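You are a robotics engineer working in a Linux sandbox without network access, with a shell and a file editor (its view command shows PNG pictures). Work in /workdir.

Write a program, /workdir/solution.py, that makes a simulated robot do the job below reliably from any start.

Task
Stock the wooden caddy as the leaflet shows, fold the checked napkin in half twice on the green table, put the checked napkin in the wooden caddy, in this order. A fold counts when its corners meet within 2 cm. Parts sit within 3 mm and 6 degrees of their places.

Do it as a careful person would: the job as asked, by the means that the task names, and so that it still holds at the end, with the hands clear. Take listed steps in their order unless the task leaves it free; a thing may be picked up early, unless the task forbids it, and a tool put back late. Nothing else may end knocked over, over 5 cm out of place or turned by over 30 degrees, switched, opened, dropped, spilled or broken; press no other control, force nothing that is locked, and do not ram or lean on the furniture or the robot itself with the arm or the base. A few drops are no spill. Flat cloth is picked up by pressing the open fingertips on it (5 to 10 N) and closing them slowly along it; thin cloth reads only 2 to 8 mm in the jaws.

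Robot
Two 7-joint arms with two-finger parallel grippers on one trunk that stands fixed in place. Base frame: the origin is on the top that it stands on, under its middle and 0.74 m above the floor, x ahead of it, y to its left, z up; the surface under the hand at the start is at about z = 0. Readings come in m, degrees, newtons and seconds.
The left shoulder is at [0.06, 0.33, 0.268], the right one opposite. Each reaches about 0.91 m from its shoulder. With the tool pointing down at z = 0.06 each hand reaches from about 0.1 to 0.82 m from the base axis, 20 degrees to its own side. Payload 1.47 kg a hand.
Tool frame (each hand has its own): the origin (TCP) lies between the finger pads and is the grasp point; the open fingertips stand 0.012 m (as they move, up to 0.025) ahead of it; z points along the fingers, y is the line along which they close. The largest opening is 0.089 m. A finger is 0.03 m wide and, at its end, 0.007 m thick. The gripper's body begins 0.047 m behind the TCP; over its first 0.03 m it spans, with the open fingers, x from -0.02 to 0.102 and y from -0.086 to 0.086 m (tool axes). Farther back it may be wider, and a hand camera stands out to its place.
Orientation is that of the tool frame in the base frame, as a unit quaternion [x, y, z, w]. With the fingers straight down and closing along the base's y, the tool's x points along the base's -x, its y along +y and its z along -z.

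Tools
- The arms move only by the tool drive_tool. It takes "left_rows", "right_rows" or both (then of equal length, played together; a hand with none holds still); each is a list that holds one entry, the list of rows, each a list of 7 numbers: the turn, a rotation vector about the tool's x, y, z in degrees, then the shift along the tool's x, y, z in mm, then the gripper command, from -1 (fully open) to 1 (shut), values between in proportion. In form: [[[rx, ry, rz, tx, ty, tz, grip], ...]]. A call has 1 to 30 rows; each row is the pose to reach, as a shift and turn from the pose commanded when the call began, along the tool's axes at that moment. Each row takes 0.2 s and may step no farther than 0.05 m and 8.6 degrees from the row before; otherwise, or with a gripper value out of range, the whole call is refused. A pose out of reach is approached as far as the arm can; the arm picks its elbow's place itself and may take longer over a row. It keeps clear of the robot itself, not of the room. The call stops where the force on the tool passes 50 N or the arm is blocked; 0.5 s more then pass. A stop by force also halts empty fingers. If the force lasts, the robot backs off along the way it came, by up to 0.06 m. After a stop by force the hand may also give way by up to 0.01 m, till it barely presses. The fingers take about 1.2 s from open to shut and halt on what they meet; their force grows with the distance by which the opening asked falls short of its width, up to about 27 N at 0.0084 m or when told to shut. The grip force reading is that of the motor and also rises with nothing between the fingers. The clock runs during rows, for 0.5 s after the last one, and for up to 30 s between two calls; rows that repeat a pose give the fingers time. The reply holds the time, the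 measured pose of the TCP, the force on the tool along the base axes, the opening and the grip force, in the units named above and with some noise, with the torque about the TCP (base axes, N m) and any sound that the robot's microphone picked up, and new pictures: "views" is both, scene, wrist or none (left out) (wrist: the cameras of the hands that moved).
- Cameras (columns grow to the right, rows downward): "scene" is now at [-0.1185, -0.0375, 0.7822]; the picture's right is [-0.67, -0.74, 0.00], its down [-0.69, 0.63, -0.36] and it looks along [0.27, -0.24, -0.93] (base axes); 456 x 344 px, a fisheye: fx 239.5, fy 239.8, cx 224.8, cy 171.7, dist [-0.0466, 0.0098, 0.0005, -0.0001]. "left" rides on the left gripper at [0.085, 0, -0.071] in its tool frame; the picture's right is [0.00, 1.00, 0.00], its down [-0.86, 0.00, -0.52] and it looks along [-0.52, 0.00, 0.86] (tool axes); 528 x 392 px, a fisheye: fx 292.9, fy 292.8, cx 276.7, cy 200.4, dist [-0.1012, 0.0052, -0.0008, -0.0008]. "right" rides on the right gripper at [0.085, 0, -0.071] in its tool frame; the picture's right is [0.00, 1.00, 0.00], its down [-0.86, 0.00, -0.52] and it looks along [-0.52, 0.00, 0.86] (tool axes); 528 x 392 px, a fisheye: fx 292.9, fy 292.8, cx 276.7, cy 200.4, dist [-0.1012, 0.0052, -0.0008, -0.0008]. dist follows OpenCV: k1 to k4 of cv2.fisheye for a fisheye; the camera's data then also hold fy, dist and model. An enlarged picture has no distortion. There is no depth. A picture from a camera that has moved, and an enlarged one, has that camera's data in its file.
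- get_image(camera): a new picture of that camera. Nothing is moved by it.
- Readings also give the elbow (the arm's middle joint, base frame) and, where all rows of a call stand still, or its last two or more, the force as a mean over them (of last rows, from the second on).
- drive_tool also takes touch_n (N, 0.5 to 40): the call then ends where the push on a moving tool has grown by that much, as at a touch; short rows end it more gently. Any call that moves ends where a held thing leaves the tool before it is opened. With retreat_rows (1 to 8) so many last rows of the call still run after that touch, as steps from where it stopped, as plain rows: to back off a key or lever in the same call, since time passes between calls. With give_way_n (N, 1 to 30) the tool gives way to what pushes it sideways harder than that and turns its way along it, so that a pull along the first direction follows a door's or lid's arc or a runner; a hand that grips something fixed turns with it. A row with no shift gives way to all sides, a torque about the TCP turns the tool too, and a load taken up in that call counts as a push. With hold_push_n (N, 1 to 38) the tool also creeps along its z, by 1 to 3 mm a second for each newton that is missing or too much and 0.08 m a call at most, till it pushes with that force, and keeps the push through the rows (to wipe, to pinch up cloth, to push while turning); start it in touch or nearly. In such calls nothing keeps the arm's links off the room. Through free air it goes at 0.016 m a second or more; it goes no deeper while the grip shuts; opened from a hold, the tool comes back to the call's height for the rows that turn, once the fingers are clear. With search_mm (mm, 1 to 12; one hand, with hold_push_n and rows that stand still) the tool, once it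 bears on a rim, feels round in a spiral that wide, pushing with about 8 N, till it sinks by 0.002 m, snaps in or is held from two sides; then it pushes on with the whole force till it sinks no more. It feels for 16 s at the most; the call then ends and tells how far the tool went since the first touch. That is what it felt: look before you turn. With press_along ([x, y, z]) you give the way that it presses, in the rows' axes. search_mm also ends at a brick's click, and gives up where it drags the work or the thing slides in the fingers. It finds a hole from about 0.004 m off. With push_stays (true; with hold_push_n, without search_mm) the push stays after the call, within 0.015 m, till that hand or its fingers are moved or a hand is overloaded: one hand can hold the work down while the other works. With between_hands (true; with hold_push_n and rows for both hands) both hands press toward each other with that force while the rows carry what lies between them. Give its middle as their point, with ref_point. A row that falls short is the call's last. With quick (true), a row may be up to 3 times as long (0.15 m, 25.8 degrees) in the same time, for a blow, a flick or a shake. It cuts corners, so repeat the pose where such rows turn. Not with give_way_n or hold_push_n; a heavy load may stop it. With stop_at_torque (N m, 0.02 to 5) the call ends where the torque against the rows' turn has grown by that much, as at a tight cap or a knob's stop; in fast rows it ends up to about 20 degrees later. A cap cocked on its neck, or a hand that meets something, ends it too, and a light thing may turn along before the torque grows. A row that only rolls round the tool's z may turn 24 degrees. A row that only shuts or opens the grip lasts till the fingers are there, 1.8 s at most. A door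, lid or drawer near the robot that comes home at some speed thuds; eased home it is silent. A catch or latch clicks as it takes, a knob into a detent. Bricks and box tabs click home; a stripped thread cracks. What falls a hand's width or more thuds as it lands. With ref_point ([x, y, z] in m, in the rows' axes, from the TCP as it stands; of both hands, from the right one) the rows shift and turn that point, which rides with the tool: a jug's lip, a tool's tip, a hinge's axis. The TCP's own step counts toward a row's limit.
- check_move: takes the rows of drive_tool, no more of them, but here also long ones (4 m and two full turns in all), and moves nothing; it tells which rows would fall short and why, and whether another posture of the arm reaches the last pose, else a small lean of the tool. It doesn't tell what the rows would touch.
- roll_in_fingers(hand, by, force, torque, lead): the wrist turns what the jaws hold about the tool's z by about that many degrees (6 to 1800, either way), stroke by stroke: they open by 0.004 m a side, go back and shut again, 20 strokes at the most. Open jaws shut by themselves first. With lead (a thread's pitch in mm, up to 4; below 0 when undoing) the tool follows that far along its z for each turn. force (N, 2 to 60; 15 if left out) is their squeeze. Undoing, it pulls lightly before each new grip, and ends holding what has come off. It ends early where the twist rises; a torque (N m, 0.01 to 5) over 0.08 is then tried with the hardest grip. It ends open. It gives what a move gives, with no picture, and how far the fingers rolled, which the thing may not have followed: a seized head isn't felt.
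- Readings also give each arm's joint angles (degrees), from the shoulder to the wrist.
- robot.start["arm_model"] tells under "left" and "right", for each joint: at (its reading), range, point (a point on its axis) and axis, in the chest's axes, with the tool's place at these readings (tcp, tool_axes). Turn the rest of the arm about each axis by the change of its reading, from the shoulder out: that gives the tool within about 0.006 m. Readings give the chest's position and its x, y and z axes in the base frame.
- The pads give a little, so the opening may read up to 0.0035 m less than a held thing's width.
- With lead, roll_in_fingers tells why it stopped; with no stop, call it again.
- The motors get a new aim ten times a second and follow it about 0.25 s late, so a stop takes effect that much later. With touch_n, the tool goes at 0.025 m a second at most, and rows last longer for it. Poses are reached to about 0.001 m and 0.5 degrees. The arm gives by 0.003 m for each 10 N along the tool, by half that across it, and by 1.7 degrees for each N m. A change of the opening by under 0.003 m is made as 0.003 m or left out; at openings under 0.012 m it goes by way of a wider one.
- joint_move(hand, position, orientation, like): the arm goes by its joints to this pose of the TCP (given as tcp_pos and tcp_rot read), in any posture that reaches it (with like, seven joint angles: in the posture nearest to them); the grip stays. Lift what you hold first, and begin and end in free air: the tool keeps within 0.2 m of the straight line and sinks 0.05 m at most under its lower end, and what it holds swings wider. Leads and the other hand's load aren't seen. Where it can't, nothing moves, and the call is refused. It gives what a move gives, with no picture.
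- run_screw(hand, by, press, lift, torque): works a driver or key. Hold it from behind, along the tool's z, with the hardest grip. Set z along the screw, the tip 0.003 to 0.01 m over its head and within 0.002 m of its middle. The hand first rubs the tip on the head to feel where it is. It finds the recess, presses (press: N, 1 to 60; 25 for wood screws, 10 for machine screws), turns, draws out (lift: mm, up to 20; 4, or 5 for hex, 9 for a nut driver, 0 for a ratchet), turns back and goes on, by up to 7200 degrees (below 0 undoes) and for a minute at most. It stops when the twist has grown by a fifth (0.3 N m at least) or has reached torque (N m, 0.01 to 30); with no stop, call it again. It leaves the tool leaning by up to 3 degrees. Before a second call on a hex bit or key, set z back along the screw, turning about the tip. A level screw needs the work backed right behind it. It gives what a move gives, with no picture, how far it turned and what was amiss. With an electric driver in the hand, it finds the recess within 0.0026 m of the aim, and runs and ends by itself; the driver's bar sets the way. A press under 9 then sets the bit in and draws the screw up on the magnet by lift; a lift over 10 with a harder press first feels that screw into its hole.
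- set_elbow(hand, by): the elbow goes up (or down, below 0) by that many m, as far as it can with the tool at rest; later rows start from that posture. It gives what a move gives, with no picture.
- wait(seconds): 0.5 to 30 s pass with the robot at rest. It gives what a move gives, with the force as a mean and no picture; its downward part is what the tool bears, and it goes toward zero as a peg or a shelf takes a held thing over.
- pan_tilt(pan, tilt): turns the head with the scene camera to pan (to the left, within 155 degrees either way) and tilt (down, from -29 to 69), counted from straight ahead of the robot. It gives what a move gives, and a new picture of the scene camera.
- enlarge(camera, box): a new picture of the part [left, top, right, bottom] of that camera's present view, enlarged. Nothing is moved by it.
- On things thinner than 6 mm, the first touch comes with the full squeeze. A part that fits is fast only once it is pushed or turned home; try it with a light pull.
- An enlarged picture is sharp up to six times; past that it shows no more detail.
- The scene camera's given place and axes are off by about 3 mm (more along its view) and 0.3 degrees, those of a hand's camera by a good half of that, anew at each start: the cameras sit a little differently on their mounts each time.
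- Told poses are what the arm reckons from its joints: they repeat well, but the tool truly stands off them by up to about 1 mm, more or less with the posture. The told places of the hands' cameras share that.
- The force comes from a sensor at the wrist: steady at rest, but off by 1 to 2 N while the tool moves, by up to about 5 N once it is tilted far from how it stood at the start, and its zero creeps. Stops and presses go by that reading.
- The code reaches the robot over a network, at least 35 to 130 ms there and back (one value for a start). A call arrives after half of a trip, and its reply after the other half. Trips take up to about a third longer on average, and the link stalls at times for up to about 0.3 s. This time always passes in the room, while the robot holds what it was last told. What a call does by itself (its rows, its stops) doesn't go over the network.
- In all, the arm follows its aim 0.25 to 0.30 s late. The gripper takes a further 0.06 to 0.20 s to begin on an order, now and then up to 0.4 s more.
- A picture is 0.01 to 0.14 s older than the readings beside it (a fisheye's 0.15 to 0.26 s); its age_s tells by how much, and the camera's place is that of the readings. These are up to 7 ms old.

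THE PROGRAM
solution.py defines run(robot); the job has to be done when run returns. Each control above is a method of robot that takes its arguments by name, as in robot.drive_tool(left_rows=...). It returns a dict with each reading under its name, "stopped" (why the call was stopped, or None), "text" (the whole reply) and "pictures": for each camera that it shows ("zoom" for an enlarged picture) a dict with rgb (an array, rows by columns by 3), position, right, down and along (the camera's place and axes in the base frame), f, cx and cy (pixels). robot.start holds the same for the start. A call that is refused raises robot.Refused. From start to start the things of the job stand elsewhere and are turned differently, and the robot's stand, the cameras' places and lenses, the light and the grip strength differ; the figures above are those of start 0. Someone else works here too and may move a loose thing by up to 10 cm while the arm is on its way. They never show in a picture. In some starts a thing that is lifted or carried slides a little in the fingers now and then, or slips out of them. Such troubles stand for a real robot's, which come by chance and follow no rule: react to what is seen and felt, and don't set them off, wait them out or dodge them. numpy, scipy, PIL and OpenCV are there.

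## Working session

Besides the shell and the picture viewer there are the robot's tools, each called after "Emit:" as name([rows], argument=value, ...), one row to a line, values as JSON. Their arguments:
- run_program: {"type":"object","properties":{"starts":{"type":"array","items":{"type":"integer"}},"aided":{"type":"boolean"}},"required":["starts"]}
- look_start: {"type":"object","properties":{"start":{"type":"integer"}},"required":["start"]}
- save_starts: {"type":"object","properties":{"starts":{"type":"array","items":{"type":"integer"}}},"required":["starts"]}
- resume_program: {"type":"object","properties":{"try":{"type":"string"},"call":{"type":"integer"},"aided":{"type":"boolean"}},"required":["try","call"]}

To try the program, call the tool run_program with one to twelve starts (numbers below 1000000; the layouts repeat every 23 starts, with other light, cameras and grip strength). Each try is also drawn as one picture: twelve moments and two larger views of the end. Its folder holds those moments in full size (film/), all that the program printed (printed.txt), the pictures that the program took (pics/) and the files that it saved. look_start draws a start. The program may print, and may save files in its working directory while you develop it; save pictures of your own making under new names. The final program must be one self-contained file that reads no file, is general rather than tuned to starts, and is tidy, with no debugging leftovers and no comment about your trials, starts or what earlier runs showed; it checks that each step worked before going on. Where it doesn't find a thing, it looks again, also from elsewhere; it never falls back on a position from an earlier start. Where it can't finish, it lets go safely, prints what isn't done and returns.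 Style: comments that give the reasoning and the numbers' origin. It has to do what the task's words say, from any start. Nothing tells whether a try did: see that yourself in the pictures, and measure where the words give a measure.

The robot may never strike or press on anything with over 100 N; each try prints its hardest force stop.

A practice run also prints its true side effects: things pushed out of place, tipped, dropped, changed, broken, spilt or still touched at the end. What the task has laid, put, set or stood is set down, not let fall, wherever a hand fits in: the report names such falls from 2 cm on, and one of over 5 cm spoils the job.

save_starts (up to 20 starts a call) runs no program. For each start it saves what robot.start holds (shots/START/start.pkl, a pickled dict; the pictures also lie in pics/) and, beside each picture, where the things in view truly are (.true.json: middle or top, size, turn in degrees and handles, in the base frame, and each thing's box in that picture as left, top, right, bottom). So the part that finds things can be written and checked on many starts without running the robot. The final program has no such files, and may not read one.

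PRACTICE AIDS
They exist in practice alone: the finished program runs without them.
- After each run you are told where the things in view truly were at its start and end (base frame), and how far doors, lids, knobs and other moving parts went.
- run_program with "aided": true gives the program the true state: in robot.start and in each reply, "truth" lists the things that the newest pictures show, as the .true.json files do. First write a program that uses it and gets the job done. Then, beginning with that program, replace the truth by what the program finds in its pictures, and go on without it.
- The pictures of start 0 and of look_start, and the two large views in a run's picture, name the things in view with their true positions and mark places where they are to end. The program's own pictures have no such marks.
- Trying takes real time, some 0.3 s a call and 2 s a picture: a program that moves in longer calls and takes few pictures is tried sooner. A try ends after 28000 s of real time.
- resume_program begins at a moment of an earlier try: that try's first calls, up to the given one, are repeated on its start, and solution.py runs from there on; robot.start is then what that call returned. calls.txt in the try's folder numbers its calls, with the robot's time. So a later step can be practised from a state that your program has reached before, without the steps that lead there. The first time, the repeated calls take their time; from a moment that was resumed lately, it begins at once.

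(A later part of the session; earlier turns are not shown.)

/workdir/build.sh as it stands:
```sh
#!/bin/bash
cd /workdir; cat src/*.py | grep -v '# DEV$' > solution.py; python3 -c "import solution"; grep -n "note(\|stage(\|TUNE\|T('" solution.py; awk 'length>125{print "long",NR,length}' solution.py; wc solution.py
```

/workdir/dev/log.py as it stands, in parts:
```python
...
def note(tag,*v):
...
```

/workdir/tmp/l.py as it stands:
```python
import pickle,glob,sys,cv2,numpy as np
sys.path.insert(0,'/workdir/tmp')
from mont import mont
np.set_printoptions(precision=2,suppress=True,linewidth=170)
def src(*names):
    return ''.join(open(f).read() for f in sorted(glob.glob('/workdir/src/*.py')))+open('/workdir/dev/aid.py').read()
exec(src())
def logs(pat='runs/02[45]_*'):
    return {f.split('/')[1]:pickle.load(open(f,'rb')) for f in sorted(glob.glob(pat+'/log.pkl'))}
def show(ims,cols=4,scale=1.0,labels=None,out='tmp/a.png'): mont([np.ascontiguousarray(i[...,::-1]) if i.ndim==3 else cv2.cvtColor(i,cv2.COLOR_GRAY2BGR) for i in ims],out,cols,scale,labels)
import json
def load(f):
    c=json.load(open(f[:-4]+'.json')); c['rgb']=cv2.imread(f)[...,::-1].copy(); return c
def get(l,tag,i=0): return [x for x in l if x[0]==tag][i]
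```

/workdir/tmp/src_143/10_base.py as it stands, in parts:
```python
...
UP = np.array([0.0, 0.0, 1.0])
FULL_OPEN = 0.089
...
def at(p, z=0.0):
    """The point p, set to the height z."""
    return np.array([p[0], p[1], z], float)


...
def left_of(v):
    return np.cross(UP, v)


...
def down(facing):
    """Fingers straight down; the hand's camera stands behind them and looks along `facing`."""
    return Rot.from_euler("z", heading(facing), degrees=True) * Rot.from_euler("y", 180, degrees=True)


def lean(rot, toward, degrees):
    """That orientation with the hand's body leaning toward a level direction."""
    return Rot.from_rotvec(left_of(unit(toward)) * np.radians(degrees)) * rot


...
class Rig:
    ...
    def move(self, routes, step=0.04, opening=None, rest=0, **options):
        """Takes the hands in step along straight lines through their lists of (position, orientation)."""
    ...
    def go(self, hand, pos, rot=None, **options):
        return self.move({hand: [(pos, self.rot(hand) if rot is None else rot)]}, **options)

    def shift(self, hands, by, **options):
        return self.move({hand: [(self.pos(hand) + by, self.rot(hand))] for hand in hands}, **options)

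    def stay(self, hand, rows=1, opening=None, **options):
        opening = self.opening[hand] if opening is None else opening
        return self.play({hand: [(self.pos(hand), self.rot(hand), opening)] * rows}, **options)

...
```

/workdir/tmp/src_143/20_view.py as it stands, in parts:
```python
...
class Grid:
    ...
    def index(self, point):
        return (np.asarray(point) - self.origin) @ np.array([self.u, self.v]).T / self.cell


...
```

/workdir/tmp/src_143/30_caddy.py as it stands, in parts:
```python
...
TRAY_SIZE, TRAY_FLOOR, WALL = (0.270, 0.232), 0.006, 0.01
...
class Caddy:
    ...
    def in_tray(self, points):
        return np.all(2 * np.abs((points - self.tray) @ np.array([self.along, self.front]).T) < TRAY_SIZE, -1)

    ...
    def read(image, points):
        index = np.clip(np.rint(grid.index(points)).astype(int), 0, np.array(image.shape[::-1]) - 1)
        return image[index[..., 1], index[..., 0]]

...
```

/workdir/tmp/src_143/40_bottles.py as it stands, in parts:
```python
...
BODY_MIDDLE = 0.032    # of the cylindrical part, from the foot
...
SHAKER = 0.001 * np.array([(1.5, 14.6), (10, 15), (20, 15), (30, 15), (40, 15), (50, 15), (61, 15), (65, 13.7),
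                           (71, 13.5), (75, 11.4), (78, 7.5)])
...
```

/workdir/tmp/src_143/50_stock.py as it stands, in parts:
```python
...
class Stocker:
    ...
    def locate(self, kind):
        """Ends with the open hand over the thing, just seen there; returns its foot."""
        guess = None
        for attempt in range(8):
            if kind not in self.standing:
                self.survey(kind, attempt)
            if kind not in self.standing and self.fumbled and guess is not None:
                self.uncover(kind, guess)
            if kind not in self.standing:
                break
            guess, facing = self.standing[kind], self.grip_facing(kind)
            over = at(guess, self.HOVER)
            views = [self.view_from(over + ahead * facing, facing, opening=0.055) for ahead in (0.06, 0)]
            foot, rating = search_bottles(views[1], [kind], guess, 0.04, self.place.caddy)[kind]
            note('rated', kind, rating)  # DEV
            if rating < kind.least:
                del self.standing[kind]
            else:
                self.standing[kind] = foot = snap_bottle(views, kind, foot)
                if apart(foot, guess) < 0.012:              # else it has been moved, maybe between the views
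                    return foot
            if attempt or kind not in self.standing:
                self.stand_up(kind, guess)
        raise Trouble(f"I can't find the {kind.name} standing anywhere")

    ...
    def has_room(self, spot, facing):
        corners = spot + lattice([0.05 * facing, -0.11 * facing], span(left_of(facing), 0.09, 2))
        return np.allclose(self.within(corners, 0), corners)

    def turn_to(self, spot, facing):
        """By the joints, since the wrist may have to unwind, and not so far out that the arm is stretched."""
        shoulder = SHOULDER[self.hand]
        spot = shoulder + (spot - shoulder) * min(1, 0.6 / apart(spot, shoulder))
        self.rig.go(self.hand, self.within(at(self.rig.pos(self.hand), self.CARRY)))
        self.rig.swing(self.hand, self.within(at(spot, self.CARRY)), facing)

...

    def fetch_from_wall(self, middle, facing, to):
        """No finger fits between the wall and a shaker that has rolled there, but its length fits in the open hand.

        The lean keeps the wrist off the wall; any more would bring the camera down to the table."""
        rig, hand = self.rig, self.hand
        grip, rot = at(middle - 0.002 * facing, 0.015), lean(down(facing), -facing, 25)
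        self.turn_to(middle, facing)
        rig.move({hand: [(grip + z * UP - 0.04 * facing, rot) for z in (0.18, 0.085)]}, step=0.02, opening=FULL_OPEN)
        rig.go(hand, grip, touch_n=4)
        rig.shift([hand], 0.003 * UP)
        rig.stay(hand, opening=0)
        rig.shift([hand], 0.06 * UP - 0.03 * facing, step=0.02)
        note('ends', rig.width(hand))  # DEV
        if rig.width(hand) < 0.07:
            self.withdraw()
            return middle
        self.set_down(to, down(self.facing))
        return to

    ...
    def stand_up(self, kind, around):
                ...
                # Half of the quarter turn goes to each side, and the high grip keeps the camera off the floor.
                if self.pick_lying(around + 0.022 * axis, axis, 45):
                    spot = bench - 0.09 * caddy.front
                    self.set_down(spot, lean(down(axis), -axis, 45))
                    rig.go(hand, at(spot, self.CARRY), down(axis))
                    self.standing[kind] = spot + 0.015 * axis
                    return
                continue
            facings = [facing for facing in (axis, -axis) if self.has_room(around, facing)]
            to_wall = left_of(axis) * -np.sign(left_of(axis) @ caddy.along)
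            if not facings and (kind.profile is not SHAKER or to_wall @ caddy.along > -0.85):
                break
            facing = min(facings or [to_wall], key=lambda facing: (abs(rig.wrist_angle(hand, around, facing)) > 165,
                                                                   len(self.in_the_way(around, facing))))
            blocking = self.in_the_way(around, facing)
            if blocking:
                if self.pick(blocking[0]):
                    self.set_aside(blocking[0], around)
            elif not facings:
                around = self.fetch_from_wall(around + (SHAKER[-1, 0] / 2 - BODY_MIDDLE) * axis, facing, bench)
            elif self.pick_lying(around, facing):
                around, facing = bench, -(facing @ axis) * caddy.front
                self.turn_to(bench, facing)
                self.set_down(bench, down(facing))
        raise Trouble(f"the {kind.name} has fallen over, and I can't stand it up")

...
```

```bash
cd /workdir && cat src/10_base.py src/40_bottles.py src/90_run.py; cat tmp/p.py; cat mkp.sh; cat dev/e34* 
```

```text
from contextlib import suppress
from itertools import chain

import cv2
import numpy as np
from scipy.optimize import least_squares
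from scipy.spatial.transform import Rotation as Rot

# ---------------------------------------------------------------------------
# The robot (figures from its data sheet unless said otherwise)
# ---------------------------------------------------------------------------
HANDS = ("left", "right")
SIDE = {"left": 1, "right": -1}
SHOULDER = {"left": np.array([0.06, 0.33, 0.0]), "right": np.array([0.06, -0.33, 0.0])}
MAST = np.zeros(3)     # it carries the head
UP = np.array([0.0, 0.0, 1.0])
FULL_OPEN = 0.089
TIP = 0.025            # nearly shut fingertips stand this far ahead of the TCP
ROW_TURN = 7.5         # degrees a row, under the limit of 8.6


class Trouble(Exception):
    """A step can't be finished; the text says what is wrong."""


def unit(v):
    v = np.asarray(v, float)
    return v / np.linalg.norm(v, axis=-1, keepdims=True)


def at(p, z=0.0):
    """The point p, set to the height z."""
    return np.array([p[0], p[1], z], float)


def way(degrees):
    """Level unit vector with that heading."""
    return np.array([np.cos(np.radians(degrees)), np.sin(np.radians(degrees)), 0.0])


def heading(v):
    return np.degrees(np.arctan2(v[1], v[0]))


def wrap(degrees):
    return (degrees + 180) % 360 - 180


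def left_of(v):
    return np.cross(UP, v)


def apart(p, q):
    """Level distance."""
    return float(np.hypot(p[0] - q[0], p[1] - q[1]))


def down(facing):
    """Fingers straight down; the hand's camera stands behind them and looks along `facing`."""
    return Rot.from_euler("z", heading(facing), degrees=True) * Rot.from_euler("y", 180, degrees=True)


def lean(rot, toward, degrees):
    """That orientation with the hand's body leaning toward a level direction."""
    return Rot.from_rotvec(left_of(unit(toward)) * np.radians(degrees)) * rot


def by_tip(point, rot):
    """Pose of the TCP that puts the fingertips at that point."""
    return np.asarray(point, float) - rot.apply([0, 0, TIP]), rot


class Rig:
    """Moves the arms through poses given in the base frame and keeps the newest readings."""

    def __init__(self, robot):
        self.robot = robot
        self.read = dict(robot.start)
        self.opening = {hand: FULL_OPEN for hand in HANDS}     # as last commanded
        self.overloads = 0

    def call(self, tool, **arguments):
        try:
            reply = getattr(self.robot, tool)(**arguments)
        except self.robot.Refused as refusal:
            raise Trouble(f"the robot refuses a {tool}: {refusal}")
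        self.read.update(reply)
        if reply.get("stopped") and "passed its limit" in reply["text"]:
            self.overloads += 1
            if self.overloads > 1:          # once may be chance; after that, trying again would be ramming
                raise Trouble("a hand has run into something that I don't see")
        return reply

    def pos(self, hand):
        return np.array(self.read[hand + "_tcp_pos"])

    def rot(self, hand):
        return Rot.from_quat(self.read[hand + "_tcp_rot"])

    def tip(self, hand):
        return self.pos(hand) + self.rot(hand).apply([0, 0, TIP])

    def facing(self, hand):
        return unit(at(self.rot(hand).apply([-1, 0, 0])))

    def width(self, hand):
        return self.read[hand + "_gripper_width"]

    def force(self, hand):
        return np.array(self.read[hand + "_force"])

    def torque(self, hand):
        return np.array(self.read[hand + "_wrist_torque"])

    def play(self, paths, **options):
        """Runs rows of (position, orientation, opening) per hand; returns why it stopped, or None.

        Rows count from the commanded pose. Taking the measured pose for it makes
        each call take out the following error that the one before left."""
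        count = max(map(len, paths.values()))
        base = {hand: (self.pos(hand), self.rot(hand)) for hand in paths}
        for first in range(0, count, 30):
            if any(np.linalg.norm(self.pos(hand) - base[hand][0]) > 0.01 for hand in paths):
                return "a hand doesn't reach its place"     # a row out of reach has ended the call before
            rows = {}
            for hand, path in paths.items():
                part = (path + path[-1:] * (count - len(path)))[first:first + 30]
                origin, back = base[hand][0], base[hand][1].inv()
                rows[hand + "_rows"] = [[np.r_[(back * rot).as_rotvec(degrees=True), 1000 * back.apply(pos - origin),
                                               1 - 2 * opening / FULL_OPEN].tolist() for pos, rot, opening in part]]
                base[hand], self.opening[hand] = part[-1][:2], part[-1][2]
            stopped = self.call("drive_tool", views="none", **rows, **options)["stopped"]
            if stopped:
                return stopped
        return None

    def move(self, routes, step=0.04, opening=None, rest=0, **options):
        """Takes the hands in step along straight lines through their lists of (position, orientation)."""
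        paths = {hand: [] for hand in routes}
        now = {hand: (self.pos(hand), self.rot(hand)) for hand in routes}
        for goals in zip(*routes.values()):
            legs = {hand: (pos - now[hand][0], (now[hand][1].inv() * rot).as_rotvec())
                    for hand, (pos, rot) in zip(routes, goals)}
            count = max(int(max(np.linalg.norm(shift) / step, np.degrees(np.linalg.norm(turn)) / ROW_TURN)) + 1
                        for shift, turn in legs.values())
            for hand, (shift, turn) in legs.items():
                paths[hand] += [(now[hand][0] + shift * part, now[hand][1] * Rot.from_rotvec(turn * part),
                                 self.opening[hand] if opening is None else opening)
                                for part in np.arange(1, count + 1) / count]
            now = dict(zip(routes, goals))
        return self.play({hand: path + path[-1:] * rest for hand, path in paths.items()}, **options)

    def go(self, hand, pos, rot=None, **options):
        return self.move({hand: [(pos, self.rot(hand) if rot is None else rot)]}, **options)

    def shift(self, hands, by, **options):
        return self.move({hand: [(self.pos(hand) + by, self.rot(hand))] for hand in hands}, **options)

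    def stay(self, hand, rows=1, opening=None, **options):
        opening = self.opening[hand] if opening is None else opening
        return self.play({hand: [(self.pos(hand), self.rot(hand), opening)] * rows}, **options)

    @staticmethod
    def wrist_angle(hand, pos, facing):
        """The last joint's angle with the tool down and the elbow straight above the arm's line."""
        return wrap(SIDE[hand] * (heading(facing) - heading(pos - SHOULDER[hand]) - 180))

    def swing(self, hand, pos, facing, aside=0):
        """A move by the joints into the elbow-up posture, which unwinds the wrist if need be.

        Straight moves let the elbow drift, at last into a joint's end. `aside` turns it outward, in degrees."""
        like = [aside - SIDE[hand] * heading(pos - SHOULDER[hand]), 10, -aside, 110, 0, 60,
                self.wrist_angle(hand, pos, facing)]
        return self.call("joint_move", hand=hand, position=pos.tolist(), like=[float(a) for a in like],
                         orientation=down(facing).as_quat().tolist())["stopped"]

    def raise_elbows(self):
        """Undoes that drift with the tools at rest, as when they hold cloth."""
        for hand in HANDS:
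            self.call("set_elbow", hand=hand, by=0.1)


# ---------------------------------------------------------------------------
# The bottles and shakers
# ---------------------------------------------------------------------------
RADIUS = 0.015
BODY_MIDDLE = 0.032    # of the cylindrical part, from the foot
BOARD_TOP = 0.008
ON_BOARD, ON_WOOD, LYING = range(3)         # the table mirrors much as the board does
BODY_SPOTS = 15        # spots at which a body's tone is read: five heights by three sides
# Profiles as (height, radius), measured in a side view.
BOTTLE = 0.001 * np.array([(1.5, 14.6), (10, 15), (20, 15), (30, 15), (40, 15), (50, 15), (61, 15), (65, 14.2),
                           (71, 11.4), (77.5, 8.8), (85, 8.8), (92.7, 8.8)])
SHAKER = 0.001 * np.array([(1.5, 14.6), (10, 15), (20, 15), (30, 15), (40, 15), (50, 15), (61, 15), (65, 13.7),
                           (71, 13.5), (75, 11.4), (78, 7.5)])


class Kind:
    """One of the things to stock. It is glossy and mirrors what it is on, so it has a tone for each case.

    `spread` is by how much the light changes its colour; `least` is a rating that its surroundings don't reach."""

    def __init__(self, name, profile, tones, spread, least=0.14):
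        self.name, self.profile, self.tones, self.least = name, profile, np.array(tones), least
        self.spread = np.array([spread, spread, 0.55])

    def likeness(self, tones, case=ON_BOARD, parts=3):
        """0 to 1; with parts=2 brightness is left out."""
        return np.nan_to_num(np.exp(-np.sum(((tones - self.tones[case]) / self.spread)[..., :parts] ** 2, -1)))


# The leaflet's steps, which fill the holes from left to right as the caddy's labels say too.
LEAFLET = [Kind("salt", SHAKER, [(0.09, 0.06, 0.3), (0.18, -0.03, 0.45), (0.1, 0.05, 0.6)], 0.12, least=0.3),
           Kind("pepper", SHAKER, [(0.08, 0.11, -0.95), (0.34, -0.32, -0.62), (0.13, 0.05, -0.7)], 0.16, least=0.22),
           Kind("hot sauce", BOTTLE, [(0.9, -0.02, 0.0), (0.97, -0.52, -0.1), (1.1, -0.12, 0.35)], 0.35),
           Kind("mild sauce", BOTTLE, [(-0.26, -0.35, -0.3), (0.04, -0.7, -0.2), (-0.32, -0.68, 0.05)], 0.25),
           Kind("smoky sauce", BOTTLE, [(0.59, -0.4, 0.27), (0.68, -0.87, 0.35), (0.68, -0.75, 0.5)], 0.25, least=0.2),
           Kind("ranch", BOTTLE, [(-0.17, 0.39, -0.15), (0.04, 0.33, -0.2), (-0.3, 0.47, 0.15)], 0.22),
           Kind("lime juice", BOTTLE, [(0.18, -0.85, 0.1), (0.25, -1.2, 0.3), (0.18, -1.15, 0.5)], 0.4)]


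def silhouette(view, profile, foot, axis=UP):
    """Points of a bottle's outline with their normals, and spots on its near side, then on its top."""
    eye = view.eye - foot
    height = eye @ axis
    far = np.linalg.norm(eye - height * axis) + 1e-9
    near = unit(eye - height * axis + 1e-9 * view.axes[0])
    side = np.cross(axis, near)
    # Candidates lie on the profile's circles, among them where the sight grazes the body.
    graze = np.arccos(min(RADIUS / far, 0.9))
    turn = np.r_[np.linspace(-graze, graze, 9)[:-1], np.linspace(graze, 2 * np.pi - graze, 11)[:-1]]
    radial = np.tile(np.outer(np.cos(turn), near) + np.outer(np.sin(turn), side), (len(profile), 1))
    levels, radii = np.repeat(profile, len(turn), 0).T
    points = radii[:, None] * radial + levels[:, None] * axis
    # One is on the outline if the line of sight through it cuts none of the circles.
    rays = points - eye
    cuts = eye + rays[:, None] * ((profile[:, 0] - height) / (levels[:, None] - height + 1e-9))[..., None]
    off_axis = np.linalg.norm(cuts - profile[:, :1] * axis, axis=-1)
    normals = across(view, foot + points, np.cross(axis, radial))
    normals *= np.sign(np.sum(normals * radial, 1))[:, None]
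    clear = off_axis > profile[:, 1] - 0.0002
    keep = clear.all(1)
    if profile is SHAKER:                   # the seam under the steel top is its plainest line
        keep |= (levels == SHAKER[7, 0]) & clear[:, 8:].all(1)
    body = lattice(np.linspace(0.008, 0.056, 5)[:, None] * axis,
                   [RADIUS * (np.cos(a) * near + np.sin(a) * side) for a in (-0.6, 0, 0.6)])
    top = lattice([profile[-1, 0] * axis], span(near, 0.007, 5), span(side, 0.007, 5))
    return foot + points[keep], normals[keep], foot + np.r_[body, top]


def step_size(step):
    """0 to 1 for a step in tone; shading changes brightness more readily than colour."""
    return np.tanh(np.linalg.norm(step * [1, 1, 0.6], axis=-1) / 0.25)


def rate(view, kinds, points, normals, body, cases):
    """For each pose on the first axis: how well an outline of each kind's colour stands out there."""
    inside, outside = (view.sample(points + side * 0.003 * normals) for side in (-1, 1))
    edges = np.nan_to_num(step_size(inside - outside)).mean(-1)
    shown = view.sample(body)
    tone = np.median(shown[..., :BODY_SPOTS, :], -2)
    # The shakers have little colour to go by, but their steel tops glint.
    glint = np.clip(np.nan_to_num(shown[..., BODY_SPOTS:, 2]).max(-1) / 0.7, 0.4, 1)
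    return np.stack([edges * np.sqrt(kind.likeness(tone, cases)) * kind.likeness(inside, cases[:, None], 2).mean(-1)
                     * (glint if kind.profile is SHAKER else 1) for kind in kinds])


def search_bottles(view, kinds, around, reach, caddy):
    """The best place {kind: (foot, rating)} for each kind, standing within reach of a point.

    The outline depends only on the distance from under the camera, so it is made once a ring."""
    below, places, ratings = at(view.eye, BOARD_TOP), [], []
    for far in np.arange(max(0.005, apart(around, below) - reach), apart(around, below) + reach, 0.003):
        turns = Rot.from_euler("z", np.arange(0, 2 * np.pi, 0.003 / far)).as_matrix()
        turns = turns[np.linalg.norm((below + turns[:, :, 0] * far - around)[:, :2], axis=1) < reach]
        feet = below + turns[:, :, 0] * far
        rating, cases = np.zeros((len(kinds), len(feet))), np.where(caddy.in_tray(feet), ON_WOOD, ON_BOARD)
        for profile in (BOTTLE, SHAKER):
            alike = [i for i, kind in enumerate(kinds) if kind.profile is profile]
            if alike and len(turns):
                points, normals, body = silhouette(view, profile, below + [far, 0, 0])
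                points, normals, body = (part @ turns.transpose(0, 2, 1)
                                         for part in (points - below, normals, body - below))
                rating[alike] = rate(view, [kinds[i] for i in alike], below + points, normals, below + body, cases)
        places.append(feet)
        ratings.append(rating)
    places, ratings = np.concatenate(places), np.concatenate(ratings, 1)
    for number in range(LEAFLET.index(kinds[0])):           # mirroring the wood, a stocked one may pass for another
        ratings[:, np.linalg.norm((places - caddy.hole(number))[:, :2], axis=1) < 0.025] = 0
    return {kind: (places[np.argmax(rating)], rating.max()) for kind, rating in zip(kinds, ratings)}


def search_lying(view, kind, around, reach):
    """(Rating, middle of the body, way from foot to top) of one that lies on its side near a point, or None.

    Its colour fills the outline from end to end. Seen aslant, a standing one may pass for that."""
    alike = kind.likeness(view.tone, LYING)
    # The board has hardly more colour than the shakers, so their test is stricter.
    alike = np.minimum(1.5 * alike ** 2 if kind.profile is SHAKER else 2 * alike, 1).astype(np.float32)
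    # Points as (height, sideways); each part of the outline comes with its normal and counts alike.
    body, neck = np.split(kind.profile, [7])
    row, top = np.linspace(-0.005, 0.005, 3), kind.profile[-1, 0]
    outline = [(part * [1, side], [0, side]) for part in (body, neck) for side in (1, -1)]
    outline += [(np.c_[np.full(3, level), row], [1, 0]) for level in (0, top)]
    if kind.profile is SHAKER:              # the seam under the steel top tells its ends apart
        outline[2:4] = [(np.c_[np.full(3, 0.064), 2 * row], [1.5, 0])] * 2
    filling = [np.array([(level + 2 * up, 1.6 * side) for up in row for side in row]) for level in (0.014, 0.032, 0.05)]

    def best(middles, turns):
        middles = middles[view.sample(middles, alike) > 0.5]
        fits = [(0, around, None)]
        for axis in map(way, turns if len(middles) else []):
            def read(points, image=None):
                offsets = (points.reshape(-1, 2) - [BODY_MIDDLE, 0]) @ np.array([axis, left_of(axis)])
                return view.sample(middles[:, None] + offsets, image)

            filled = np.nan_to_num([read(third, alike).mean(1) for third in filling])
            edges = np.nan_to_num([step_size(read(part + 0.003 * np.array(normal)) - read(
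                part - 0.003 * np.array(normal))).mean(1) for part, normal in outline])
            ratings = (filled.min(0) + filled.mean(0)) / 2 * edges.mean(0)
            fits.append((ratings.max(), middles[np.argmax(ratings)], axis))
        return max(fits, key=lambda fit: fit[0])

    rating, middle, axis = best(at(around, 0.024) + level_shifts(reach, int(reach / 0.002)), range(0, 360, 10))
    if rating:
        rating, middle, axis = best(middle + level_shifts(0.005, 11), heading(axis) + np.arange(-10, 11, 2))
        note('lying', kind, rating, middle, axis, 0)  # DEV
    return (rating, middle, axis) if rating > 0.45 else None


def snap_bottle(views, kind, foot):
    """Lays a standing bottle's outline on the edges in views from above and aslant; returns its foot.

    The two directions together tell the height, which is that of one of the surfaces it can stand on."""
    fits = []
    for height, odds in ((0.0, 1.0), (BOARD_TOP, 1.15), (BLOCK_TOP, 1.0)):    # in doubt it is still on the board
        spot = at(foot, height)
        for reach in (0.007, 0.0012):
            parts = []
            for view in views:
                points, normals, _ = silhouette(view, kind.profile, spot)
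                parts.append((edge_profiles(view, points, normals, 1.5 * reach, step_size), normals))
            shift, strength = best_shift(parts, level_shifts(reach, 17))
            spot = spot + shift
        fits.append((odds * strength, spot))
    return max(fits, key=lambda fit: fit[0])[1]


def held_foot(view, kind, tcp, rot):
    """Where the held bottle's foot is, in tool axes. A bottle that slides goes down and may lean sideways."""
    sideways, fingers = rot.apply([[0, 1, 0], [0, 0, 1]])
    fits = []
    for depth in np.arange(0.048, 0.1, 0.001):
        points, normals, _ = silhouette(view, kind.profile, tcp + depth * fingers, -fingers)
        level = depth - (points - tcp) @ fingers
        # The foot and the top show; between them the fingers hide the outline.
        foot, top = level < 0.015, (level > 0.063) & (np.abs(normals @ fingers) > 0.3)
        (shift, foot_score), (_, top_score) = (
            best_shift([(edge_profiles(view, points[part], normals[part], 0.004, step_size), normals[part])],
                       span(sideways, 0.003, 13)) for part in (foot, top))
        colour = kind.likeness(view.sample(points[foot] + shift - 0.004 * normals[foot])).mean()
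        fits.append((foot_score * np.sqrt(colour) + top_score, shift @ sideways, depth))
    return np.array([0, *max(fits)[1:]])


def run(robot):
    place, worker = Workplace(robot), None
    todo = [f"stocking the {kind.name}" for kind in LEAFLET] + ["folding the napkin", "putting the napkin in the caddy"]
    try:
        place.unfold_arms()
        place.find_caddy()
        worker = Stocker(place)
        worker.calibrate()
        for number, kind in enumerate(LEAFLET):
            worker.stock(kind, number)
            todo.pop(0)
        worker = Folder(place)
        packet = worker.fold()
        todo.pop(0)
        worker.stow(packet)
        print("Done: the caddy is stocked, and the napkin lies in it, folded twice.")
    except Trouble as trouble:
        print(f"I have to stop: {trouble}. Not done: {', '.join(todo)}.")
        if worker:
            with suppress(Trouble):
                worker.put_down()
# p.py run cols scale first last : the run's own pictures with numbers in that range
exec(open('tmp/l.py').read())
import os
r=sys.argv[1]; a,b=int(sys.argv[4]),int(sys.argv[5])
fs=[f for f in sorted(glob.glob(f'runs/{r}/pics/*.png')) if a<=int(os.path.basename(f)[:3])<=b]
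ims=[cv2.resize(np.clip(cv2.imread(f)[...,::-1]*1.3,0,255).astype(np.uint8),(528,392)) for f in fs]
show(ims,int(sys.argv[2]),float(sys.argv[3]),[os.path.basename(f)[:-4] for f in fs])
#!/bin/bash
cd /workdir; cat src/*.py dev/aid.py dev/log.py dev/$1.py > solution.py; echo "PARAM=$2" >> solution.py; python3 -c "import solution"

def run(robot):
    try:
        w=Workplace(robot); rig=w.rig; rig.call('wait',seconds=0.5)
        rig.opening['right']=rig.width('right')
        w.caddy=Caddy(ab(*PARAM.get('caddy',(-0.5196,0.038))),UA); s=Stocker(w); s.fumbled=True
        START=[ab(*x,0.008) for x in [(-.717,.297),(-.773,.180),(-.717,.064),(-.773,.258),(-.717,.141),(-.717,.219),(-.773,.103)]]
        first=PARAM['first']; s.standing={k:p for k,p in list(zip(LEAFLET,START))[first:]}
        for n,k in list(enumerate(LEAFLET))[first:PARAM.get('last',7)]:
            s.stock(k,n); say('IN%d@%d'%(n,len(TEXT)))
    except Trouble as e: say('TROUBLE',e); s.put_down()
    except Exception: say(traceback.format_exc()[-600:])
    finish()
```

```bash
cd /workdir && python3 tmp/p.py 144_start227 3 0.9 20 80; cat runs/144_start227/calls.txt | sed -n 24,36p | cut -c1-160
```

```text
24 38.1 s drive_tool
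25 38.9 s drive_tool
26 40.3 s drive_tool
27 40.3 s get_image
28 41.8 s drive_tool
29 41.8 s get_image
30 43.0 s drive_tool
31 44.3 s joint_move
32 45.9 s drive_tool
33 46.0 s get_image
34 47.1 s drive_tool
35 48.9 s joint_move
36 50.2 s drive_tool
```

View /workdir/tmp/a.png

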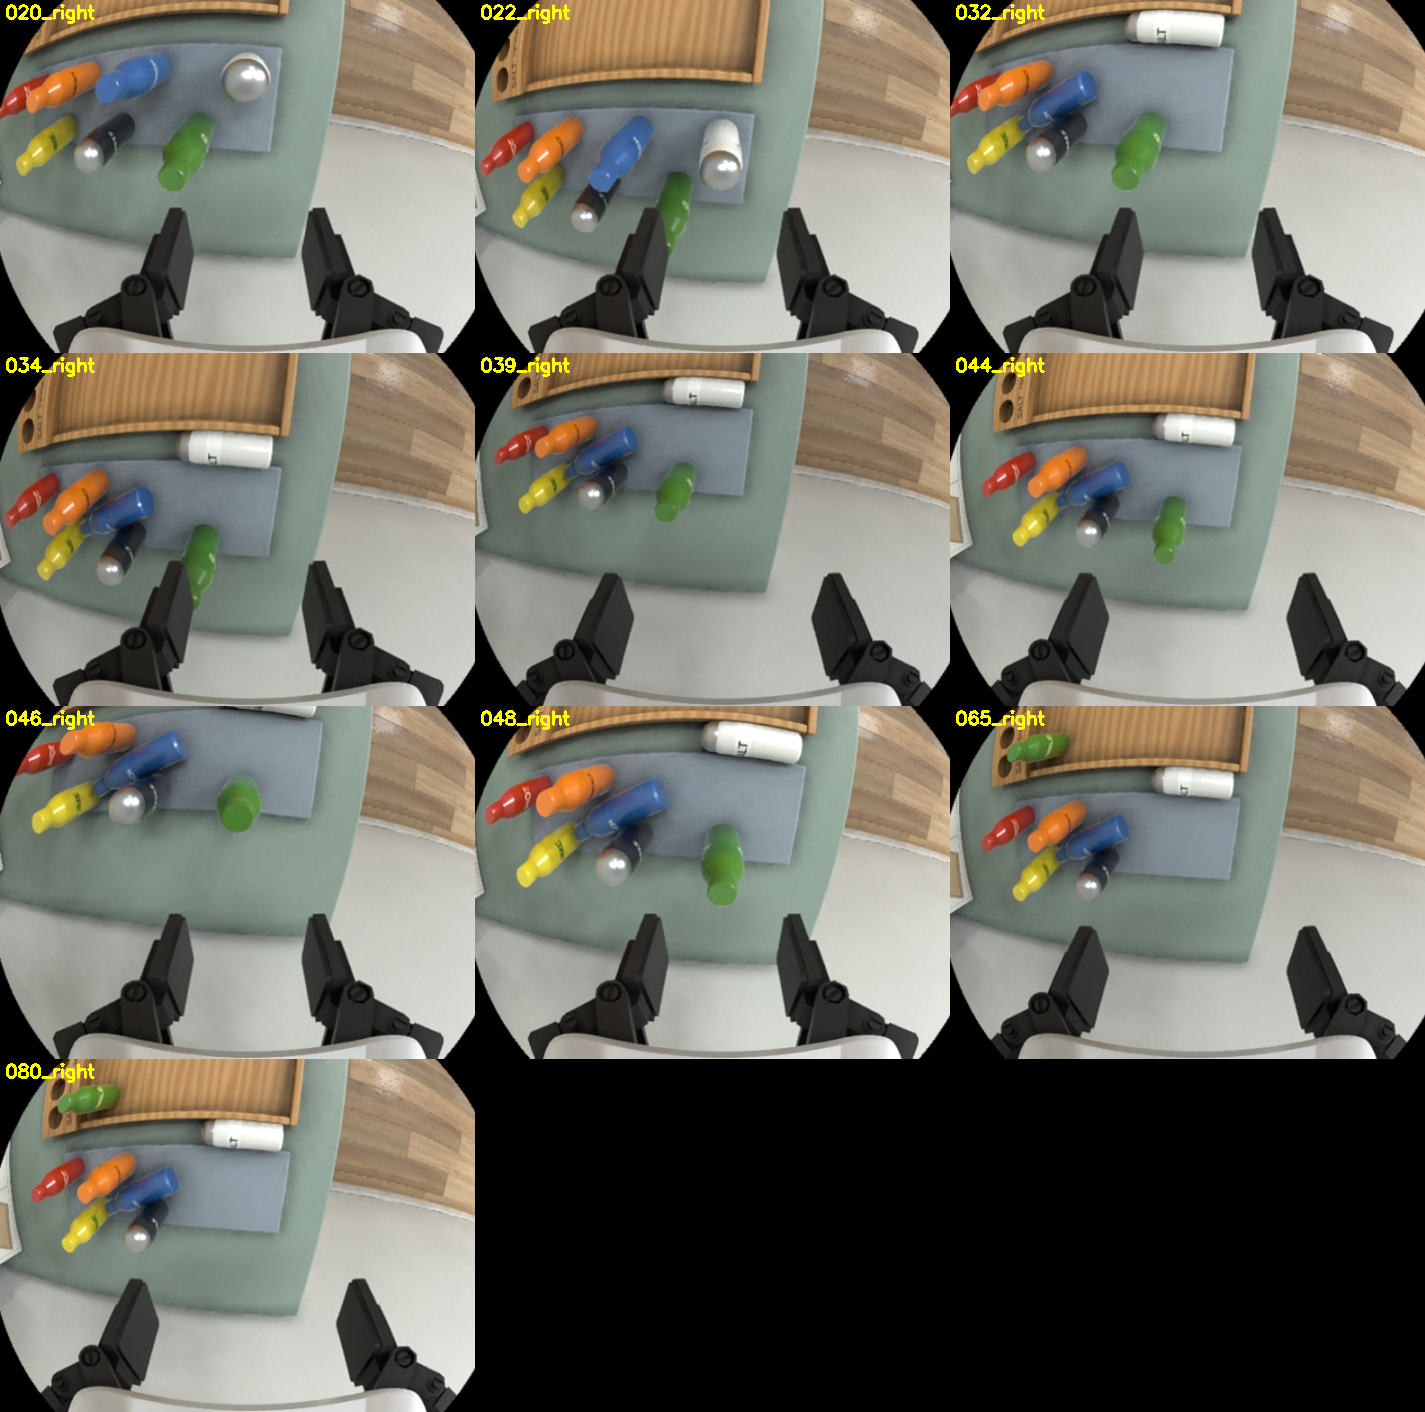

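```bash
cd /workdir && sed -n 1,50p src/30_caddy.py && python3 - <<'E'
p='src/50_stock.py'; s=open(p).read()
old=s[s.index("    def fetch_from_wall("):s.index("        note('ends'")]
new='''    def fetch_by_ends(self, middle, facing, to, at_wall):
        """No finger fits between a shaker and the wall or the caddy, but its length fits in the open hand.

        The lean keeps the wrist off the wall; any more would bring the camera down to the table."""
        rig, hand = self.rig, self.hand
        tilt, ahead = (25, -0.002) if at_wall else (0, 0.004)       # the fingers are as wide as the shaker
        grip, rot = at(middle + ahead * facing, 0.015), lean(down(facing), -facing, tilt)
        back = rot.apply([0, 0, -1])
        self.turn_to(middle, facing)
        rig.move({hand: [(grip + 0.094 * back + z * UP, rot) for z in (0.095, 0)]}, step=0.02, opening=FULL_OPEN)
        rig.go(hand, grip, touch_n=4)
        rig.shift([hand], 0.003 * UP)
        rig.stay(hand, opening=0)
        rig.shift([hand], 0.067 * back, step=0.02)
'''
s=s.replace(old,new)
old=s[s.index("            facings = [facing for facing in (axis, -axis)"):s.index("            if not facings and (kind")]
new='''            to_wall = left_of(axis) * -np.sign(left_of(axis) @ caddy.along)
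            # Along the caddy's outside, within the 0.031 m that an open finger needs from the thing's middle.
            at_caddy = to_wall @ caddy.along < -0.95 and caddy.in_tray(around + 0.042 * caddy.along) \\
                and not caddy.in_tray(around)
            facings = [facing for facing in (axis, -axis) if self.has_room(around, facing) and not at_caddy]
'''
s=s.replace(old,new)
s=s.replace("around = self.fetch_from_wall(around + (SHAKER[-1, 0] / 2 - BODY_MIDDLE) * axis, facing, bench)",
"middle = around + (SHAKER[-1, 0] / 2 - BODY_MIDDLE) * axis\n                around = self.fetch_by_ends(middle, facing, bench, not at_caddy)")
open(p,'w').write(s)
E
```

```text
# ---------------------------------------------------------------------------
# The caddy: a row of seven holes in a block, and a tray beside it (measured on the thing)
# ---------------------------------------------------------------------------
HOLES, PITCH, HOLE_RADIUS = 7, 0.040, 0.016
BLOCK_TOP, HOLE_FLOOR = 0.030, 0.008
TRAY_FROM_ROW = 0.161                       # middle of the tray's floor from the row of holes
TRAY_SIZE, TRAY_FLOOR, WALL = (0.270, 0.232), 0.006, 0.01
WOOD = np.array([0.36, -0.29])              # its colour, as a tone


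class Caddy:
    """Pose of the caddy: `middle` of the row of holes, and `along` the row from the first hole to the last.

    Seen from the tray, the first hole is on the left; so the tray lies to the right of `along`."""

    def __init__(self, middle, along):
        self.middle, self.along = at(middle, BLOCK_TOP), unit(at(along))
        self.front = -left_of(self.along)
        self.tray = at(self.middle + TRAY_FROM_ROW * self.front, TRAY_FLOOR)

    def hole(self, number):
        return self.middle + (number - (HOLES - 1) / 2) * PITCH * self.along

    def in_tray(self, points):
        return np.all(2 * np.abs((points - self.tray) @ np.array([self.along, self.front]).T) < TRAY_SIZE, -1)

    def fitted(self, centres):
        """The pose that fits the measured holes {number: centre}; fewer than three leave its turn as it is."""
        numbers, points = np.array(list(centres)), np.array(list(centres.values()))
        along = self.along if len(centres) < 3 else unit((numbers - numbers.mean()) @ points)
        return Caddy(points.mean(0) - (numbers.mean() - (HOLES - 1) / 2) * PITCH * along, along)


def woodness(tones):
    return np.exp(-np.sum((tones[..., :2] - WOOD) ** 2, -1) / 0.22 ** 2)


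def search_caddy(view, grid, first=0, roughly=None):
    """Looks over the grid for the row of holes that are still empty, from number `first` on.

    A hole is a dark disc ringed by wood. `roughly` is the row's direction to within 60 degrees."""
    tones = view.sample(grid.points)
    wood = np.nan_to_num(woodness(tones)).astype(np.float32)
    light = np.nan_to_num(tones[..., 2], nan=-1)
    count = int(0.022 / grid.cell)
    radius = grid.cell * np.hypot(*np.mgrid[-count:count + 1, -count:count + 1])

    def mean(image, inner, outer):
```

```bash
cd /workdir && python3 - <<'E'
p='src/50_stock.py'; s=open(p).read()
old=s[s.index("            to_wall = left_of(axis) * -np.sign"):s.index("                break\n            facing = min(")]
new='''            to_wall = left_of(axis) * -np.sign(left_of(axis) @ caddy.along)
            by_ends = kind.profile is SHAKER and to_wall @ caddy.along < -0.85
            # An open finger needs 0.032 m from the middle of what it grips.
            at_caddy = by_ends and caddy.in_tray(around + (0.032 + WALL) * caddy.along) and not caddy.in_tray(around)
            facings = [facing for facing in (axis, -axis) if self.has_room(around, facing) and not at_caddy]
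            if not facings and not by_ends:
'''
s=s.replace(old,new)
open(p,'w').write(s)
E
sed -n '/def stand_up/,/def uncover/p' src/50_stock.py; ./mkp.sh e34 "dict(first=0,last=7)"; sed -n 20,27p runs/144_start227/calls.txt
```

```text
    def stand_up(self, kind, around):
        """If it has fallen over near there, lays it in the tray, where there is room to turn it upright."""
        if not self.fumbled:
            return
        rig, hand, caddy = self.rig, self.hand, self.place.caddy
        bench = caddy.tray + 0.06 * caddy.along + 0.05 * caddy.front
        for _ in range(12):
            self.turn_to(around, self.facing)
            view = self.view_from(self.within(at(around, self.CARRY) + 0.05 * self.facing), opening=FULL_OPEN)
            lying = search_lying(view, kind, around, 0.1)
            if not lying or apart(self.within(lying[1], 0), lying[1]) > 0:      # wall and leaflet are as white as salt
                return
            self.standing.pop(kind, None)
            guess, (_, around, axis) = around, lying
            if apart(around, guess) > 0.02:                 # seen aslant, it may as well be a standing one
                continue
            if apart(around, bench) < 0.03 and axis @ caddy.front < -0.9:
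                # Half of the quarter turn goes to each side, and the high grip keeps the camera off the floor.
                if self.pick_lying(around + 0.022 * axis, axis, 45):
                    spot = bench - 0.09 * caddy.front
                    self.set_down(spot, lean(down(axis), -axis, 45))
                    rig.go(hand, at(spot, self.CARRY), down(axis))
                    self.standing[kind] = spot + 0.015 * axis
                    return
                continue
            to_wall = left_of(axis) * -np.sign(left_of(axis) @ caddy.along)
            by_ends = kind.profile is SHAKER and to_wall @ caddy.along < -0.85
            # An open finger needs 0.032 m from the middle of what it grips.
            at_caddy = by_ends and caddy.in_tray(around + (0.032 + WALL) * caddy.along) and not caddy.in_tray(around)
            facings = [facing for facing in (axis, -axis) if self.has_room(around, facing) and not at_caddy]
            if not facings and not by_ends:
                break
            facing = min(facings or [to_wall], key=lambda facing: (abs(rig.wrist_angle(hand, around, facing)) > 165,
                                                                   len(self.in_the_way(around, facing))))
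            blocking = self.in_the_way(around, facing)
            if blocking:
                if self.pick(blocking[0]):
                    self.set_aside(blocking[0], around)
            elif not facings:
                middle = around + (SHAKER[-1, 0] / 2 - BODY_MIDDLE) * axis
                around = self.fetch_by_ends(middle, facing, bench, not at_caddy)
            elif self.pick_lying(around, facing):
                around, facing = bench, -(facing @ axis) * caddy.front
                self.turn_to(bench, facing)
                self.set_down(bench, down(facing))
        raise Trouble(f"the {kind.name} has fallen over, and I can't stand it up")

    def uncover(self, kind, around):
20 29.8 s drive_tool
21 33.5 s drive_tool
22 34.9 s drive_tool
23 36.5 s drive_tool
24 38.1 s drive_tool
25 38.9 s drive_tool
26 40.3 s drive_tool
27 40.3 s get_image
```

Emit:
resume_program(try="144_start227", call=26)

```text
start 227: the program ran to its end; ended at 362 s after 228 calls; force stops 0; side effects: none; picture: runs/145_start227/film.png
truly, at the start (base frame, m): white shaker middle [0.717, -0.297, 0.048], turned 135.0 degrees; black shaker middle [0.674, -0.419, 0.048], turned 135.0 degrees; red sauce bottle middle [0.552, -0.462, 0.055], turned 135.0 degrees; green sauce bottle middle [0.729, -0.364, 0.055], turned 135.0 degrees; orange sauce bottle middle [0.607, -0.407, 0.055], turned 135.0 degrees; ranch bottle middle [0.662, -0.352, 0.055], turned 135.0 degrees; lime juice bottle middle [0.619, -0.474, 0.055], turned 135.0 degrees; checked napkin middle [0.194, 0.027, 0.014], its own corners [[0.247, 0.031, 0.001], [0.231, -0.055, 0.004], [0.12, -0.092, 0.001], [0.168, 0.155, 0.001]], 35% lying open; green table top [0.214, -0.26, 0.0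], turned 135.0 degrees; wooden caddy top [0.508, -0.227, 0.006], turned 135.0 degrees; table caddy leaflet middle [0.298, -0.626, 0.133], turned 128.0 degrees; wooden caddy middle [0.486, -0.249, 0.015], turned 135.0 degrees
truly, at the end (base frame, m): white shaker middle [0.479, -0.426, 0.048], turned -95.0 degrees; black shaker middle [0.674, -0.419, 0.048], turned 135.0 degrees; red sauce bottle middle [0.552, -0.462, 0.055], turned 135.0 degrees; green sauce bottle middle [0.729, -0.364, 0.055], turned 135.0 degrees; orange sauce bottle middle [0.607, -0.407, 0.055], turned 135.0 degrees; ranch bottle middle [0.644, -0.414, 0.023], turned 159.0 degrees; lime juice bottle middle [0.619, -0.474, 0.055], turned 135.0 degrees; checked napkin middle [0.194, 0.027, 0.014], its own corners [[0.247, 0.031, 0.001], [0.231, -0.055, 0.004], [0.12, -0.092, 0.001], [0.168, 0.155, 0.001]], 35% lying open; green table top [0.214, -0.26, 0.0], turned 135.0 degrees; wooden caddy top [0.508, -0.227, 0.006], turned 135.0 degrees; bottle board middle [0.654, -0.399, 0.004], turned 135.0 degrees; wooden caddy middle [0.486, -0.249, 0.015], turned 135.0 degrees; soup bowl middle [0.368, 0.679, 0.194], turned -135.0 degrees
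Rsalt0.20 
 L salt 0.87 -677,278 -138  
 L salt 0.88 -677,278 -138  ends 0.0775 
 L salt 0.86 -457,253 -128  IN0@60 Rpepp0.20 Rpepp0.18 
 L pepp 0.41 -735,99 56  Rpepp0.19 Rpepp0.20 Rpepp0.18 Rpepp0.19 Rpepp0.19 Rpepp0.18 TROUBLE I can't find the pepper standing anywhere elb-246@171 real 475
```

```bash
cd /workdir && python3 - <<'E'
p='src/50_stock.py'; s=open(p).read()
s=s.replace("""            if rating < kind.least:
                del self.standing[kind]""","""            if rating < kind.least * (1 if attempt < 6 else 0.7):   # at last: a fallen neighbour may spoil its outline
                del self.standing[kind]""")
open(p,'w').write(s)
E
./build.sh; awk 'length>120' solution.py; cp -r src tmp/src_146; cp solution.py tmp/solution_146.py
```

```text
 1663 10819 89536 solution.py
```

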